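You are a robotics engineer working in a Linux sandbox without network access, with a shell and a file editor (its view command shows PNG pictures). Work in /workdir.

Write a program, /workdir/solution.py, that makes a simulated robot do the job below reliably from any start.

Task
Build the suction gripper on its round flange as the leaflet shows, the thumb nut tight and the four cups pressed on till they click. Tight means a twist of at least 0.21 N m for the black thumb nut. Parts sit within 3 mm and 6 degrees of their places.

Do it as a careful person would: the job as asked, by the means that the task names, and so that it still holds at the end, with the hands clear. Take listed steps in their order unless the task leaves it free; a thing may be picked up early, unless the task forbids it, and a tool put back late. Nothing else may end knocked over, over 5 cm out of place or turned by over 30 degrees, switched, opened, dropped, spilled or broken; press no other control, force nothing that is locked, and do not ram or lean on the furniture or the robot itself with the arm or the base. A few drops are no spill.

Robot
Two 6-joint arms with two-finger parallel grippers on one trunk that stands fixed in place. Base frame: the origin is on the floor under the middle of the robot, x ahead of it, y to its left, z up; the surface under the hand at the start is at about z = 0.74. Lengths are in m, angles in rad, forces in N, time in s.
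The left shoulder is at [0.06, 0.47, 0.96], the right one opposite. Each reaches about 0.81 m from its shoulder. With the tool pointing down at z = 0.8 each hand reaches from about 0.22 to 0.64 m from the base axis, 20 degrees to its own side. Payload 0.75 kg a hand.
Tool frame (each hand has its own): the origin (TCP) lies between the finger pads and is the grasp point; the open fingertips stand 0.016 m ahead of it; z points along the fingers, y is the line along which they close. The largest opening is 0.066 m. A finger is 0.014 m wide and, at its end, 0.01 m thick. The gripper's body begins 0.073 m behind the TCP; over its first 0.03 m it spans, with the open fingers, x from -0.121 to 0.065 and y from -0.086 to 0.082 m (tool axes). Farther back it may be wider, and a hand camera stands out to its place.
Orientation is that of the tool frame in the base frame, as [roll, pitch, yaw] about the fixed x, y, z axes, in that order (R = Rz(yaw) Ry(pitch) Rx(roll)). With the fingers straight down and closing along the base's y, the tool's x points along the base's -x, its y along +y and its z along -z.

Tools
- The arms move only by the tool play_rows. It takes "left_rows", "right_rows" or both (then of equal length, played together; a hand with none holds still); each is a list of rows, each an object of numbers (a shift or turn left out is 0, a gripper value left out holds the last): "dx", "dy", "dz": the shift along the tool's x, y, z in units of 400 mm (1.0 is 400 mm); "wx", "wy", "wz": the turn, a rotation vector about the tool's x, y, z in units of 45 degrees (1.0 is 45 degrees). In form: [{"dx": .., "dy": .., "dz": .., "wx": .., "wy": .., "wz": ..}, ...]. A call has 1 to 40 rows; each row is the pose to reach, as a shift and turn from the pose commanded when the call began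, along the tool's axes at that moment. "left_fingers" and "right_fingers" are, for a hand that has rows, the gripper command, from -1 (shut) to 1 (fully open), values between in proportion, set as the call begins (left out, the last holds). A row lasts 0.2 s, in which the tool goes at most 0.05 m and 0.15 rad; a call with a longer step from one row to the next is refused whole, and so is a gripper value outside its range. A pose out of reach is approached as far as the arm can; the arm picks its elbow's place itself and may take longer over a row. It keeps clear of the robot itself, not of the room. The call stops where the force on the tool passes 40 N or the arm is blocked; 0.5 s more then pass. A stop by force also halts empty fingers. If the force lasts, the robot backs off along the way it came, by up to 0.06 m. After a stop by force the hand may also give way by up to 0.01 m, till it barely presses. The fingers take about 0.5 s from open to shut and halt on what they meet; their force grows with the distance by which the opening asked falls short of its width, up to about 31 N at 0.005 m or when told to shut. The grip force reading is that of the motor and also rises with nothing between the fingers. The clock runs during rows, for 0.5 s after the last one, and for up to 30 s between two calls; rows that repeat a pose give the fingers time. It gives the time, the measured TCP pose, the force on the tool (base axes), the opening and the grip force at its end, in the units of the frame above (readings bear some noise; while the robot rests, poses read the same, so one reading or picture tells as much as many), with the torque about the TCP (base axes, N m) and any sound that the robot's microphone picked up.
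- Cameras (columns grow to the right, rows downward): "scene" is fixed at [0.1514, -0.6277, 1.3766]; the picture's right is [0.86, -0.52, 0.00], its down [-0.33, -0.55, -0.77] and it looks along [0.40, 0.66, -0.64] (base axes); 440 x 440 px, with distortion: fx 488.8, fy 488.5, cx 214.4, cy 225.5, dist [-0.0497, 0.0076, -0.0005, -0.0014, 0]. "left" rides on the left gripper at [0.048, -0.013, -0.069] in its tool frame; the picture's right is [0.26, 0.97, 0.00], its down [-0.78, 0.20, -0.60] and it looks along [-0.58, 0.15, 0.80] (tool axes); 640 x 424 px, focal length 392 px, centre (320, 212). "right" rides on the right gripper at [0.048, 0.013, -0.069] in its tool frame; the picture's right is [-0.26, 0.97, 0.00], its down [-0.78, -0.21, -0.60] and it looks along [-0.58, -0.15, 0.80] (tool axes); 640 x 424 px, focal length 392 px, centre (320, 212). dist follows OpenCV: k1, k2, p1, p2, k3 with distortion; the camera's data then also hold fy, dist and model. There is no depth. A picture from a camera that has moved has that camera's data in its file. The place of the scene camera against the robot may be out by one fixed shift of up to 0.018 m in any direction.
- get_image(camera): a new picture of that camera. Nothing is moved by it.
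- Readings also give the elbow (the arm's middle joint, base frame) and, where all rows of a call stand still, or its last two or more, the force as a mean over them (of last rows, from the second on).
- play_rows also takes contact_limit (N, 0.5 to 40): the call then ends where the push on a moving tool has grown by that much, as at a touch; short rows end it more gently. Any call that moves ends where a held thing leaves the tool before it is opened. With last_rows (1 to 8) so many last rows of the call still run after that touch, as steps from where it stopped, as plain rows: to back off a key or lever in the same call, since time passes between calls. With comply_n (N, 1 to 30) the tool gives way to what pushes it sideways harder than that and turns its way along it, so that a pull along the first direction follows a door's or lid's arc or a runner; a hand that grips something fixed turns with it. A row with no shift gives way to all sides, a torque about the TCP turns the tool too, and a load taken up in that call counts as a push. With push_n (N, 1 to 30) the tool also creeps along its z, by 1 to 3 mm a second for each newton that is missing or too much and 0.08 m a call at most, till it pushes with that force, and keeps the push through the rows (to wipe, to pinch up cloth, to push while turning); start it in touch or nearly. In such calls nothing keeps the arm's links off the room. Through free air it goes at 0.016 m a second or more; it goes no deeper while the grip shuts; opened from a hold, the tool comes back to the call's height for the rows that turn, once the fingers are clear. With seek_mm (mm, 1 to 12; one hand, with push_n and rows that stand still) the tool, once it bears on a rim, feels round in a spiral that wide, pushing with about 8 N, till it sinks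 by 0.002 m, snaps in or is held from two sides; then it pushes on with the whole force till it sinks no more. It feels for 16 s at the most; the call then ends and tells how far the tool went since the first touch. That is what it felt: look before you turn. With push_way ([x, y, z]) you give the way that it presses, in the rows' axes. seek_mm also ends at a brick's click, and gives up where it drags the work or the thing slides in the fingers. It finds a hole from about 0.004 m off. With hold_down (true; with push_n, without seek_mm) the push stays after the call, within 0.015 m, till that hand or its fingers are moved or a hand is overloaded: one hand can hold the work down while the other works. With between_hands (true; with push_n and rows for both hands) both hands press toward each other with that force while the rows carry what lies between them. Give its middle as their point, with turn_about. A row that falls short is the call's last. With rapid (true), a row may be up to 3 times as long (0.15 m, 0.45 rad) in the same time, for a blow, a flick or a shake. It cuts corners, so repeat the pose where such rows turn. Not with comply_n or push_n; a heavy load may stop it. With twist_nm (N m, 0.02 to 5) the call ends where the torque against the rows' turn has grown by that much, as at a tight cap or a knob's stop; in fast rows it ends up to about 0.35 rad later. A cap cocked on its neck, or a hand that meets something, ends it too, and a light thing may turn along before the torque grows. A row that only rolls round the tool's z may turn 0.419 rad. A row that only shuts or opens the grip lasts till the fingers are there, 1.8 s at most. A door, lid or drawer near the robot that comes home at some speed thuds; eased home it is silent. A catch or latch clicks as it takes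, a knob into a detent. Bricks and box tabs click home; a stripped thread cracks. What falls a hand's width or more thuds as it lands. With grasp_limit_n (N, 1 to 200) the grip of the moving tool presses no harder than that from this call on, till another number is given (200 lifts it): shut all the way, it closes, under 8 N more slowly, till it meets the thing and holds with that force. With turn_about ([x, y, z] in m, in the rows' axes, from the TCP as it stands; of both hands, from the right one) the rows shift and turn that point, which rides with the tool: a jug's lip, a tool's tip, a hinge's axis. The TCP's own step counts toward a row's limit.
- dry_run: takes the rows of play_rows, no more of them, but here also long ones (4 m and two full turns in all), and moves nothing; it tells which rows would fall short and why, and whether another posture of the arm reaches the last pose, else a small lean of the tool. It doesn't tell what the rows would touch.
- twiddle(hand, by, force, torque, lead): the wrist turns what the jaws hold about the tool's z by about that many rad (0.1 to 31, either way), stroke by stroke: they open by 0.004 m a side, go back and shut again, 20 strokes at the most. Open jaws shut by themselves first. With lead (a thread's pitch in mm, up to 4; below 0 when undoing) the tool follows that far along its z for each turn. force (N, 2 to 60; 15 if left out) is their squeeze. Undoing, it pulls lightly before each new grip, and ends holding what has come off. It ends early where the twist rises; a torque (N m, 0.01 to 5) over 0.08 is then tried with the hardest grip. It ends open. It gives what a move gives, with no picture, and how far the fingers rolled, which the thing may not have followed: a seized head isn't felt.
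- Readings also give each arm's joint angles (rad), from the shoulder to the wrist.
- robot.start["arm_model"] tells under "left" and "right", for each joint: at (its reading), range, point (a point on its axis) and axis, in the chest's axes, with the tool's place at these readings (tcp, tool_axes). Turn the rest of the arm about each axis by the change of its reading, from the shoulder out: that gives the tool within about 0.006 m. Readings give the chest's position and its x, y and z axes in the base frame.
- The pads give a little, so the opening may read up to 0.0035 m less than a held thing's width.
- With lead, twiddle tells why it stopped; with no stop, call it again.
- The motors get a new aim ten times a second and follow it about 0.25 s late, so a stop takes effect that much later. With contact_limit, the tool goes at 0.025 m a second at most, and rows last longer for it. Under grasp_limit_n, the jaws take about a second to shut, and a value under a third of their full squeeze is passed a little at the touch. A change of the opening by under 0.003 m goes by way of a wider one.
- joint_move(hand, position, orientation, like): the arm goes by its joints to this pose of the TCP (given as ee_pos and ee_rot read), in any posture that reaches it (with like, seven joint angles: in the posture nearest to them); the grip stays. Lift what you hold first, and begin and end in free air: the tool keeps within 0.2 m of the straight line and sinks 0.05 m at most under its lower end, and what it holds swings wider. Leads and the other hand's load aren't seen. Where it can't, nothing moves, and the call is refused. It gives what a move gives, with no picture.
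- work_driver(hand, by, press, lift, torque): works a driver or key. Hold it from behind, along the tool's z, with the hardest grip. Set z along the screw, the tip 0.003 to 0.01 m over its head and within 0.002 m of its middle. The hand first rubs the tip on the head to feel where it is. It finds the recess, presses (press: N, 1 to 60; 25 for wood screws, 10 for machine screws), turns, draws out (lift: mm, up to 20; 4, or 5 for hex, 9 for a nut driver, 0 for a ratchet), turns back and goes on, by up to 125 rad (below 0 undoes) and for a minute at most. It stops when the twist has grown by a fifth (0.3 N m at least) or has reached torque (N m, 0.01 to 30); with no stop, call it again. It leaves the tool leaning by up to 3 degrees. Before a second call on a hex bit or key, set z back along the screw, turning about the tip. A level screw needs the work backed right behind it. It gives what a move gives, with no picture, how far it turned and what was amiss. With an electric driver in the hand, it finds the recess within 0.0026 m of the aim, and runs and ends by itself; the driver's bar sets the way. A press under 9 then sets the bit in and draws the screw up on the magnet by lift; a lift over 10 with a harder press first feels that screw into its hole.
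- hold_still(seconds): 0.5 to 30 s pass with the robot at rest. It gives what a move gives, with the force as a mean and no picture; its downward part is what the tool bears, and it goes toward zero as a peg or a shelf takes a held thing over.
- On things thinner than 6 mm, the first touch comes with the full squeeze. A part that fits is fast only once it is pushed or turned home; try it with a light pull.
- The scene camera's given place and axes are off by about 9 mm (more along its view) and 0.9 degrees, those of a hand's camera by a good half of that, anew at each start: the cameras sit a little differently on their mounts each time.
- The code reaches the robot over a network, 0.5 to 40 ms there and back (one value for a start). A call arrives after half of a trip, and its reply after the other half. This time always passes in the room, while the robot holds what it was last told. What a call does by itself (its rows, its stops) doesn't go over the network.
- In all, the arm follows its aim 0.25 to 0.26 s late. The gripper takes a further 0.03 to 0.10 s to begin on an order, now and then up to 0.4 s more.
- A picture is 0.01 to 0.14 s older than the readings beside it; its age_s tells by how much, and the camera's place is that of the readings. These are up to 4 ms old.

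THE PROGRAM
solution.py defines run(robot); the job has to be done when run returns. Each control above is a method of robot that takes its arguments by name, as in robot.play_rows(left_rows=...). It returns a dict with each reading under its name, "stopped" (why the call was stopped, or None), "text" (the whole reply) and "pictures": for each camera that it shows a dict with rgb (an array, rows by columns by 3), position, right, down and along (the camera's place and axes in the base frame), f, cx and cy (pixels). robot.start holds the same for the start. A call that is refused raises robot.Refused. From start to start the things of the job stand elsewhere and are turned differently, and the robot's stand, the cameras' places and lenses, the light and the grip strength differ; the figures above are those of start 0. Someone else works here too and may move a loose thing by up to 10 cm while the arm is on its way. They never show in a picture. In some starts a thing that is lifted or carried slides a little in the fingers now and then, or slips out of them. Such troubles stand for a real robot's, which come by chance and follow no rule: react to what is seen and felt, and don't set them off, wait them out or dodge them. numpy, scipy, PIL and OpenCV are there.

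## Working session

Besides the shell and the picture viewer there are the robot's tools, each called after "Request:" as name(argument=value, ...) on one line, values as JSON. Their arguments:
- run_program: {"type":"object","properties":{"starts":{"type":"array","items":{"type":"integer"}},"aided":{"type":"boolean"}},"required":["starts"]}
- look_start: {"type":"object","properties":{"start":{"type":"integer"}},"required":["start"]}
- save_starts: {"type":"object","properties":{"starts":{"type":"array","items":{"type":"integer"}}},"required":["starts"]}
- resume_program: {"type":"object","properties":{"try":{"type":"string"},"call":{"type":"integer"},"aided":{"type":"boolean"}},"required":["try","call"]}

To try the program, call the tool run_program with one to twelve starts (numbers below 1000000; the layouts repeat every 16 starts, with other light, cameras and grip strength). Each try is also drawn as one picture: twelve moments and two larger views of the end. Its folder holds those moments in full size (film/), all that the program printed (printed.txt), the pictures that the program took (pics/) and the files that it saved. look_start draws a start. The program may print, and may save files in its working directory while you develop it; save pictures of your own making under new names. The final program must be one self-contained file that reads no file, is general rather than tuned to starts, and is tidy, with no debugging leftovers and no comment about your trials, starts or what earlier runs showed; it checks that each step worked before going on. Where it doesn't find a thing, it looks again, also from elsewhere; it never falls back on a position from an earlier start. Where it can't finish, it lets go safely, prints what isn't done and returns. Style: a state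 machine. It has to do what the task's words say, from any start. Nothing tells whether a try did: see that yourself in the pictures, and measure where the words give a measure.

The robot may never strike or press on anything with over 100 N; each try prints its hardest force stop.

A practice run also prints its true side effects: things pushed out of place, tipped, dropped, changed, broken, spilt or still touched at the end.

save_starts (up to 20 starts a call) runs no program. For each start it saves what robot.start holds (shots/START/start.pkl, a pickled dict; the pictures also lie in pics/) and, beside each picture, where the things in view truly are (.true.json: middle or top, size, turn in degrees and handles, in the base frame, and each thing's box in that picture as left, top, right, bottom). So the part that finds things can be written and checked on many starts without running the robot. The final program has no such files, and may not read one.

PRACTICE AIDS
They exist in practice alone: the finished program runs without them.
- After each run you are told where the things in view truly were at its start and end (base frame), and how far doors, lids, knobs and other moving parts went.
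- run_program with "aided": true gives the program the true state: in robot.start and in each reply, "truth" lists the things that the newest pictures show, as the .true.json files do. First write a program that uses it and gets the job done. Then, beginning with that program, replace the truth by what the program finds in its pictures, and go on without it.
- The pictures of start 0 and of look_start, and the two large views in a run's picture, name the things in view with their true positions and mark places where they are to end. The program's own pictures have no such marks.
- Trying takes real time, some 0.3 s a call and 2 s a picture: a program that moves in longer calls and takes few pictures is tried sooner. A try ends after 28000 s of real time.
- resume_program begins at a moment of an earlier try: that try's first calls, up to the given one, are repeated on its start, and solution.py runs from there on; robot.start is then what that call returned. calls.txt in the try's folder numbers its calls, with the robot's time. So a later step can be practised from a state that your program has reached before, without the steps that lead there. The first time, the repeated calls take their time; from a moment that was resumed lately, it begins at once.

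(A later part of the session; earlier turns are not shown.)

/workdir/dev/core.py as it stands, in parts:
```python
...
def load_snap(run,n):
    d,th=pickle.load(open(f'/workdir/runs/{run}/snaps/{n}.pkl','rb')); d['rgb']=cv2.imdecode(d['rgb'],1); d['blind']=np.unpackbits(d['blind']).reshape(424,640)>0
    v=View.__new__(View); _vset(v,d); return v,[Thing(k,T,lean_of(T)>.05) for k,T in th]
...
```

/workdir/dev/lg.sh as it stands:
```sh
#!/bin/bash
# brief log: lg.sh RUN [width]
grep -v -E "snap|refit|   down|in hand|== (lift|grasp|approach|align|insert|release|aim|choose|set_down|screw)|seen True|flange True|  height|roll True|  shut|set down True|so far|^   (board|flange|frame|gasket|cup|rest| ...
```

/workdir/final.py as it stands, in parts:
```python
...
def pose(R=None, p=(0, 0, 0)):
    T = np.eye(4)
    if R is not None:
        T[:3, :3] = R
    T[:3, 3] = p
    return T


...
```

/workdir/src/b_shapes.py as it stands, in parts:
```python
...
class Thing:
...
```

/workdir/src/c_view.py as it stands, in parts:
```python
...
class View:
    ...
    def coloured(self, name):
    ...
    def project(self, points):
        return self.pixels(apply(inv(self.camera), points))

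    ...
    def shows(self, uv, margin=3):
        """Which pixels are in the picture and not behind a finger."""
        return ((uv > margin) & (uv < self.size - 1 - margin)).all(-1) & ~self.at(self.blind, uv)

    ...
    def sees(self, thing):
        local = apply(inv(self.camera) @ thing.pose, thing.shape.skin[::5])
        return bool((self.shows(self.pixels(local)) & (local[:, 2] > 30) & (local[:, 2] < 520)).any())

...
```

View /workdir/pics/a.png

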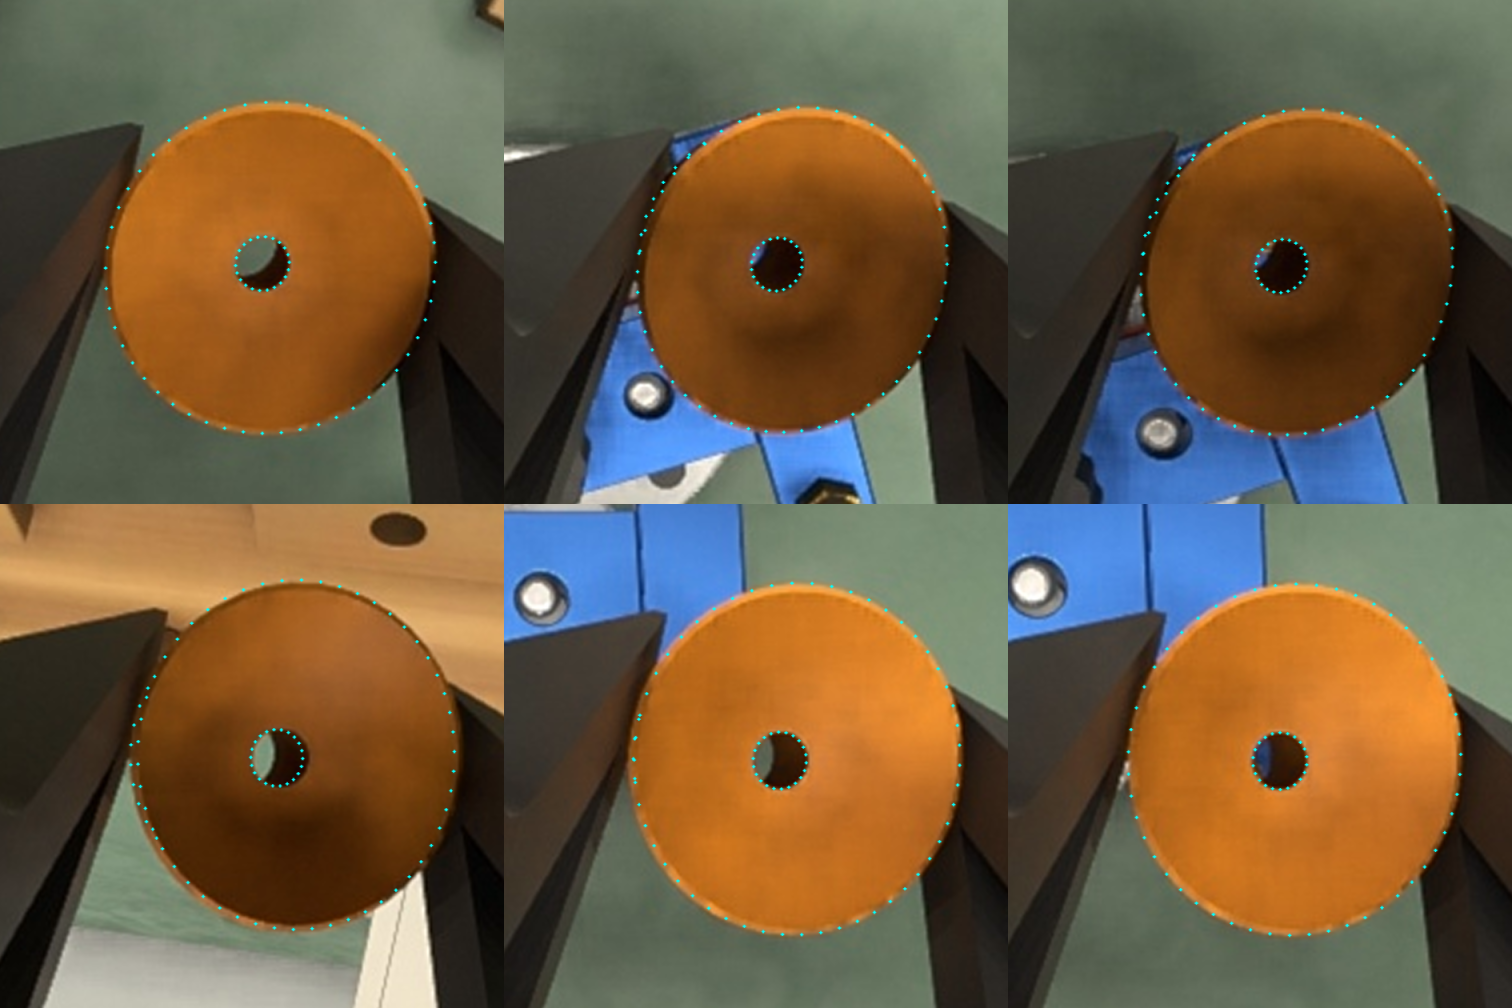

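```bash
cd /workdir; grep -n -B1 -E "force on the tool|passed 40|thud|blocked" runs/024_start62/replies.txt | cut -c1-420 | head; dev/lg.sh 024_start62 150 | grep -v -E "step 0|heave|hover|judge|off|work|CHECK" | head -40; cd dev; export OMP_NUM_THREADS=1 OPENBLAS_NUM_THREADS=1; python3 - <<'E'
from core import *
ims=[]
for n in range(0,64):
    v,th=load_snap('024_start62',n)
    c=Thing('cup',pose(None,(303,228,740)))
    uv=v.project(c.middle)
    if v.sees(c) and v.shows(uv[None],20)[0]:
        print(n,int(v.at(v.coloured('orange'),uv[None])[0]),end='; ')
E
awk '/errand . cup/{f=1} f' ../runs/024_start62/log.txt | head -20; grep -n -E "snap (5[0-9]|4[5-9])\]|== (screw|tighten)" ../runs/024_start62/log.txt | tr '\n' ' '
```

```text
1867-# 1021 play_rows {'left_rows': 6}
1868:   t: 1880.7 | left_ft_force: [1.2, -1.3, 0.8] | left_gripper_width: 0.0001 | right_ft_force: [-0.1, -0.4, -0.1] | right_gripper_width: 0.0471 | stops so far: 1, the hardest at 44 N | stopped in row 6 (left hand): the force on the tool passed its limit at 44 N (the readings are from after the stop); the commanded pose is now the measured one
== survey 0 t 0
 errand l pin (494,154) cost 0.3 take 0.3 lean 0 open 16 slant 0 -> seat
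 errand l pin (517,103) cost 1.4 take 0.9 lean 14 open 16 slant 14 -> seat
 errand l gasket (282,132) cost 3.4 take 1.9 lean 22 open 16 slant 22 -> seat
 errand l frame (439,311) cost 0.1 take 0.1 lean 0 open 15 slant 0 -> seat
 errand l washer (289,23) cost 0.2 take 0.2 lean 0 open 16 slant 0 -> seat
 errand l nut (289,-145) cost 5.8 take 4.0 lean 29 open 16 slant 29 -> seat
 errand none
== tighten 403 t 710
 TIGHT 0.41 0.42
 errand l cup (302,228) cost 0.1 take 0.1 lean 0 open 16 slant 0 -> seat
 seen False [0. 0. 0.] sup 0.00
== find 417 t 745
 found cup [314. 163. 753.1] lean 69 False
 errand l cup (525,63) cost 4.5 take 3.4 lean 22 open 16 slant 22 -> seat
 step 1 [ 1.5 -0.6 10.3] F [-1.2 2.4 6.3] w29.9 
 step 2 [ 1.2 -0.5 10.2] F [-1.3 2.4 7.1] w29.9 
 step 3 [-0.4 -0.3 10.3] F [-1.4 0.8 5.3] w29.9 
 step 4 [-1.1 0.1 7.1] F [ 1.3 -1.9 1.4] w29.9 
 step 1 [ 0.6 -0.1 -0.3] F [-1.8 3.3 10.4] w29.9 
 step 2 [ 1.2 -0.2 -0.5] F [ 0. -0.4 15. ] w29.9 
 step 3 [ 0.8 -0.1 -0.5] F [-0.8 -0.9 18.1] w29.9 
 step 4 [ 0.3 -0. -0.7] F [ 0.9 -0.6 23.5] w29.9 
== draw_out 460 t 828
 step 1 [2.5 0.9 9.8] F [-0.2 0.6 7.5] w29.9 
 step 2 [2.6 0.6 9.8] F [-2.4 3. 6.2] w29.9 
 step 3 [2.4 0.8 9.8] F [-0.3 -0.6 6.9] w29.9 
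 step 4 [1.2 0.8 9.8] F [-2.8 3.1 2.2] w29.9 
 step 1 [ 0.8 -2. 7. ] F [-1.4 -0.3 3.1] w29.9 
 step 1 [ 1.2 0.2 -0.9] F [ 0. -0.1 11.2] w29.9 
 step 2 [ 0.7 0.3 -0.9] F [-1.8 0.9 16.3] w29.9 
 step 3 [ 0.3 0.2 -0.9] F [-1.9 3.6 18.1] w29.9 
 step 4 [ 0.7 0.2 -1.1] F [ 2.3 -1.5 23. ] w29.9 
== draw_out 491 t 878
 step 1 [ 2.4 -0.1 9.6] F [-2.8 1.2 3.6] w29.9 
 step 1 [ 1.8 -0.6 9.7] F [-0.3 0.3 5.3] w29.9 
 step 2 [ 1.3 -1.4 8.7] F [-2.1 2.4 3.6] w29.9 
 step 1 [-0.5 0.1 3.1] F [ 0.5 -0.1 1.1] w29.9 
 step 1 [ 0.3 0.8 -1.1] F [-1.5 1.1 12.2] w29.9 
 step 1 [ 1.1 0.6 -0.8] F [-0.2 1.2 11.6] w29.9 
3 1; 4 1; 5 1; 8 1; 18 1; 27 1; 36 1; 45 1; 54 1; 57 1; 58 1; 59 0; 60 0; 61 0; 62 0;   errand l cup    (302,228) cost 0.1 take 0.1 lean 0 open 16 slant 0 -> seat
== approach 413 t 730
  seen True [0.  0.3 0.1] sup 0.77
     [snap 58]
  seen False [0. 0. 0.] sup 0.00
     [snap 59]
== find 417 t 745
   found cup [314.  163.  753.1] lean 69 False
     [snap 60]
     [snap 61]
     [snap 62]
== choose 423 t 758
     [snap job 8]
  errand l cup    (525,63) cost 4.5 take 3.4 lean 22 open 16 slant 22 -> seat
== approach 423 t 758
  seen True [0.1 0.4 0.1] sup 0.79
     [snap 63]
  seen True [-0.   0.1  0.1] sup 0.79
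     [snap 64]
== grasp 427 t 768
301:     [snap 45] 310:     [snap 46] 312:     [snap 47] 322:     [snap 48] 327:     [snap 49] 331:     [snap 50] 346:     [snap 51] 351:     [snap 52] 352:     [snap 53] 353:     [snap 54] 360:== screw 288 t 453 370:== screw 302 t 482 380:== screw 318 t 518 390:== screw 334 t 552 400:== screw 349 t 586 410:== screw 364 t 620 420:== screw 379 t 654 430:== screw 394 t 689 437:== tighten 403 t 710 440:     [snap 55] 441:     [snap 56] 442:     [snap 57] 451:     [snap 58] 453:     [snap 59] 
```

View /workdir/runs/024_start62/film.png

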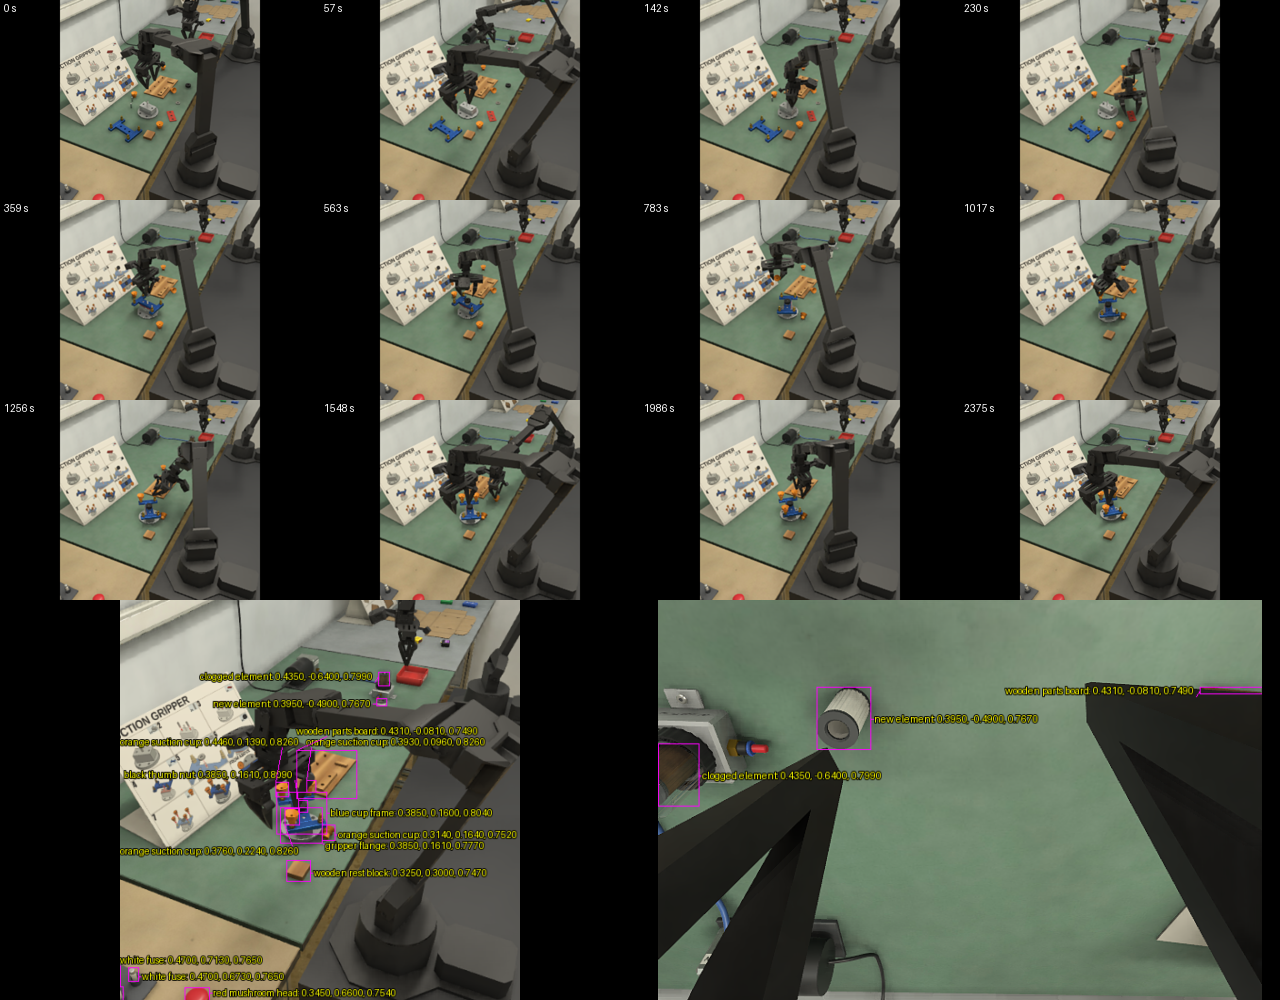

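```bash
cd /workdir; awk '/errand . cup    \(313/{f=1} f' runs/024_start62/log.txt | grep -v -E "snap|refit" | head -90 | cut -c1-140; tail -22 runs/024_start62/log.txt | grep -v snap| cut -c1-140
```

```text
  errand l cup    (313,162) cost 20.3 take 3.8 lean 0 open 0 slant 0 -> shove (array([298., 153.]), 0)
== approach 952 t 1614
  seen True [-2.2 -0.4 -0.8] sup 0.56
  seen True [-0.3  0.1 -0.6] sup 0.57
== shove 957 t 1652
    down 10 [0.9 0.7 0.5] fz 1.8
    down 3 [ 2.  -0.1  2.8] fz 8.4
== find 962 t 1660
   found cup [312.  162.8 752.8] lean 70 True
== choose 968 t 1671
    so far none | other none
    so far none | other none
    so far none | other l cup    (311,162) cost 10.3 take 3.6 lean 0 open 0 slant 0 -> shove (array([298., 149.]), 0)
    so far l cup    (311,162) cost 17.3 take 3.6 lean 0 open 0 slant 0 -> shove (array([298., 149.]), 0) | other none
  errand l cup    (311,162) cost 17.3 take 3.6 lean 0 open 0 slant 0 -> shove (array([298., 149.]), 0)
== approach 968 t 1671
  seen True [-0.4 -0.3 -1. ] sup 0.59
  seen True [-0.1 -0.4 -0.1] sup 0.62
== shove 973 t 1710
    down 10 [ 0.9 -1.   0.3] fz 1.5
    down 3 [1.4 0.4 1.9] fz 7.6
    down 0 [ 1.9 -1.1  4.7] fz 12.5
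== find 979 t 1717
   found cup [312.1 162.6 753. ] lean 70 True
== choose 985 t 1728
    so far none | other none
    so far none | other none
    so far none | other l cup    (312,162) cost 10.0 take 3.6 lean 0 open 0 slant 0 -> shove (array([298., 149.]), 0)
    so far l cup    (312,162) cost 17.0 take 3.6 lean 0 open 0 slant 0 -> shove (array([298., 149.]), 0) | other none
  errand l cup    (312,162) cost 17.0 take 3.6 lean 0 open 0 slant 0 -> shove (array([298., 149.]), 0)
== approach 985 t 1728
  seen True [-0.6 -0.4 -1. ] sup 0.59
  seen True [ 0.1  0.1 -0.5] sup 0.62
== shove 990 t 1768
    down 10 [ 4.7  1.7 19.8] fz 35.4
== find 994 t 1774
   found cup [311.9 163.  753. ] lean 70 True
== choose 1000 t 1785
    so far none | other none
    so far none | other none
    so far none | other l cup    (311,162) cost 10.4 take 4.0 lean 0 open 0 slant 0 -> shove (array([305., 145.]), 0)
    so far l cup    (311,162) cost 17.4 take 4.0 lean 0 open 0 slant 0 -> shove (array([305., 145.]), 0) | other none
  errand l cup    (311,162) cost 17.4 take 4.0 lean 0 open 0 slant 0 -> shove (array([305., 145.]), 0)
== approach 1000 t 1785
  seen True [ 0.5 -0.2 -0.6] sup 0.60
  seen True [ 0.3 -0.  -0.4] sup 0.62
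== shove 1004 t 1821
    down 10 [4.5 0.1 8.3] fz 22.4
== find 1008 t 1828
   found cup [312.  162.7 753.1] lean 70 True
== choose 1014 t 1840
    so far none | other none
    so far none | other none
    so far none | other l cup    (311,162) cost 10.3 take 4.0 lean 0 open 0 slant 0 -> shove (array([305., 145.]), 0)
    so far l cup    (311,162) cost 17.3 take 4.0 lean 0 open 0 slant 0 -> shove (array([305., 145.]), 0) | other none
  errand l cup    (311,162) cost 17.3 take 4.0 lean 0 open 0 slant 0 -> shove (array([305., 145.]), 0)
== approach 1014 t 1840
  seen True [ 0.5  0.1 -0.6] sup 0.57
  seen True [ 0.3 -0.2 -0.8] sup 0.61
== shove 1018 t 1876
== find 1022 t 1882
   found cup [312.1 162.7 753. ] lean 70 True
== choose 1028 t 1895
    so far none | other none
    so far none | other none
    so far none | other l cup    (312,162) cost 10.2 take 4.0 lean 0 open 0 slant 0 -> shove (array([305., 145.]), 0)
    so far l cup    (312,162) cost 17.2 take 4.0 lean 0 open 0 slant 0 -> shove (array([305., 145.]), 0) | other none
  errand l cup    (312,162) cost 17.2 take 4.0 lean 0 open 0 slant 0 -> shove (array([305., 145.]), 0)
== approach 1028 t 1895
  seen True [ 0.2 -0.2 -0.8] sup 0.55
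  seen True [ 0.3  0.3 -0.5] sup 0.61
== shove 1032 t 1931
== find 1036 t 1937
   found cup [312.1 162.7 753.1] lean 70 True
== choose 1042 t 1950
    so far none | other none
    so far none | other none
    so far none | other l cup    (312,162) cost 10.2 take 3.6 lean 0 open 0 slant 0 -> shove (array([298., 149.]), 0)
    so far l cup    (312,162) cost 17.2 take 3.6 lean 0 open 0 slant 0 -> shove (array([298., 149.]), 0) | other none
  errand l cup    (312,162) cost 17.2 take 3.6 lean 0 open 0 slant 0 -> shove (array([298., 149.]), 0)
== approach 1042 t 1950
  seen True [-1.3  0.4 -0.1] sup 0.27
  seen True [-1.7 -0.5  0.3] sup 0.16
  seen False [0. 0. 0.] sup 0.14
== find 1049 t 1990
   found cup [312.  162.9 753. ] lean 70 True
== choose 1055 t 2001
    so far none | other none
    so far none | other none
    so far none | other l cup    (312,162) cost 10.3 take 4.0 lean 0 open 0 slant 0 -> shove (array([305., 145.]), 0)
== find 1148 t 2283
== choose 1179 t 2364
== finish 1179 t 2364
```

```bash
cd /workdir; cat > dev/br.sh <<'E'
#!/bin/bash
# briefest log
/workdir/dev/lg.sh $1 ${2:-130} | grep -v -E "step 0|heave|== hover|== judge| off | work |^ *$|== drag" | sed -E 's/np.float64//g; s/ F \[[^]]* (-?[0-9.]+) ?\] w/ fz \1 w/' | awk '/^ step/{s=s" "$2; next} {if(s){print "   stalls"s; s=""}; print}'
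E
chmod +x dev/br.sh; dev/br.sh 024_start54
```

```text
== survey 0 t 0
 errand l flange (540,206) cost 3.0 take 0.4 lean 7 open 16 slant 7 -> (([285., 10.]), 0)
 drag [0. 0. 0.] 530.05
 errand l pin (389,93) cost 0.2 take 0.2 lean 0 open 16 slant 0 -> seat
 CHECK [('pin', (0.2))]
 errand l pin (419,2) cost 1.4 take 0.9 lean 15 open 16 slant 14 -> seat
 CHECK [('pin', (-0.2))]
 errand l gasket (296,266) cost 0.4 take 0.4 lean 0 open 16 slant 0 -> seat
 CHECK [('gasket', (0.9))]
 errand l frame (554,9) cost 8.6 take 5.1 lean 29 open 15 slant 29 -> (([455., 130.]), 0)
 errand l frame (454,129) cost 0.3 take 0.3 lean 0 open 15 slant 0 -> seat
 CHECK [('frame', (0.5))]
 errand r washer (554,-171) cost 1.8 take 1.5 lean 7 open 16 slant 7 -> seat
   stalls 1
 CHECK [('washer', (0.2))]
 errand r nut (306,-158) cost 0.2 take 0.1 lean 0 open 16 slant 0 -> seat
   stalls 1
 CHECK [('nut', (7.5))]
 errand none
== tighten 510 t 820
 TIGHT 0.32 0.28
 errand r cup (428,-164) cost 0.0 take 0.0 lean 0 open 16 slant 0 -> seat
   stalls 1 2 1 1 2 3 4
== draw_out 558 t 914
   stalls 1 2 3 4 1 1 2 3 4
== draw_out 586 t 959
   stalls 1 2 1 2 3 4
== draw_out 611 t 996
   stalls 1 2 3
 CHECK [('cup', (0.0))]
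 errand r cup (294,-255) cost 0.3 take 0.1 lean 7 open 16 slant 7 -> seat
   stalls 1 2 1 2 3 4
== draw_out 684 t 1104
   stalls 1 2 1 2 3 4
== draw_out 709 t 1140
   stalls 1 1 1 2 3 1 2 3 4
== draw_out 740 t 1189
   stalls 1 2 3 1 2 3 4
== draw_out 765 t 1228
   stalls 1 2 1 2 3 4
== draw_out 786 t 1261
   stalls 1 2 1 2 3 4
== draw_out 809 t 1296
== put_back 811 t 1299
 errand r cup (291,-253) cost 0.3 take 0.1 lean 7 open 16 slant 7 -> seat
 CHECK [('cup', (0.0))]
 errand r cup (377,-31) cost 0.8 take 0.6 lean 7 open 16 slant 7 -> seat
 CHECK [('cup', (-0.0))]
 errand l cup (404,-48) cost 23.1 take 11.1 lean 43 open 6 slant 127 -> (([445., 120.]), 100)
 seen False [0. 0. 0.] sup 0.05
== find 908 t 1455
 found cup [395.3 -44. 754.4] lean 179 False
 errand r cup (395,-44) cost 25.8 take 3.7 lean 30 open 16 slant 150 -> (([ 295., -110.]), 100)
 set down False [0. 0. 0.] sup 0.16
== find 942 t 1543
 found cup [ 297.1 -117.1 752.8] lean 69 False
 errand r cup (297,-117) cost 9.3 take 2.0 lean 14 open 0 slant 0 -> shove (([ 299., -126.]), 0)
== shove 953 t 1601
 shove [-0.1 0.4 -0.3] fz -2.9 w0.1
 shove [ 0.6 0.4 -0.2] fz -3. w0.1
 shove [0.1 0.6 1.1] fz -2.4 w0.1
 shove [-0.3 -0.4 0. ] fz -1.4 w0.1
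== find 963 t 1615
 found cup [ 305.7 -148.4 752.5] lean 70 False
 errand r cup (305,-148) cost 31.0 take 0.3 lean 9 open 16 slant 59 -> (([ 295., -110.]), 100)
== find 996 t 1684
 found cup [ 293.9 -104.2 752.8] lean 71 False
 errand r cup (293,-104) cost 5.5 take 3.6 lean 40 open 16 slant 29 -> seat
 errand r cup (295,-99) cost 5.9 take 4.0 lean 42 open 16 slant 29 -> seat
   stalls 1 2 3 4 1 2 3 1
== draw_out 1054 t 1789
   stalls 1 2 3 4
== draw_out 1073 t 1816
   stalls 1 2 3 4
== draw_out 1092 t 1843
   stalls 1 2 3 4
== draw_out 1109 t 1869
== draw_out 1127 t 1886
== draw_out 1147 t 1905
== put_back 1149 t 1908
== find 1163 t 1931
 found cup [ 286. -113.4 752.7] lean 71 False
 errand r cup (285,-113) cost 32.0 take 2.0 lean 17 open 16 slant 59 -> (([ 295., -100.]), 100)
== find 1196 t 1996
 found cup [293.4 -92.9 752.6] lean 71 False
 errand r cup (293,-92) cost 5.7 take 3.8 lean 41 open 16 slant 29 -> seat
 errand r cup (294,-87) cost 6.2 take 3.2 lean 35 open 16 slant 37 -> seat
 CHECK [('cup', (0.1))]
== inspect 1249 t 2087
 CHECK [('frame', (1.2)), ('nut', (0.3)), ('cup', (-0.7)), ('cup', (-0.7)), ('cup', np.flo
== finish 1256 t 2108
```

```bash
cd /workdir; wc -l src/*.py; ls runs | tail -20
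```

```text
   150 src/a_math.py
   212 src/b_shapes.py
   243 src/c_view.py
   251 src/f_arm.py
   368 src/g_scene.py
   431 src/h_plan.py
   588 src/k_job.py
  2243 total
021_start36
021_start37
021_start38
021_start41
021_start43
021_start49
022_start37
022_start41
023_start48
023_start53
023_start56
023_start58
024_start54
024_start55
024_start57
024_start60
024_start61
024_start62
024_start63
024_start64
```

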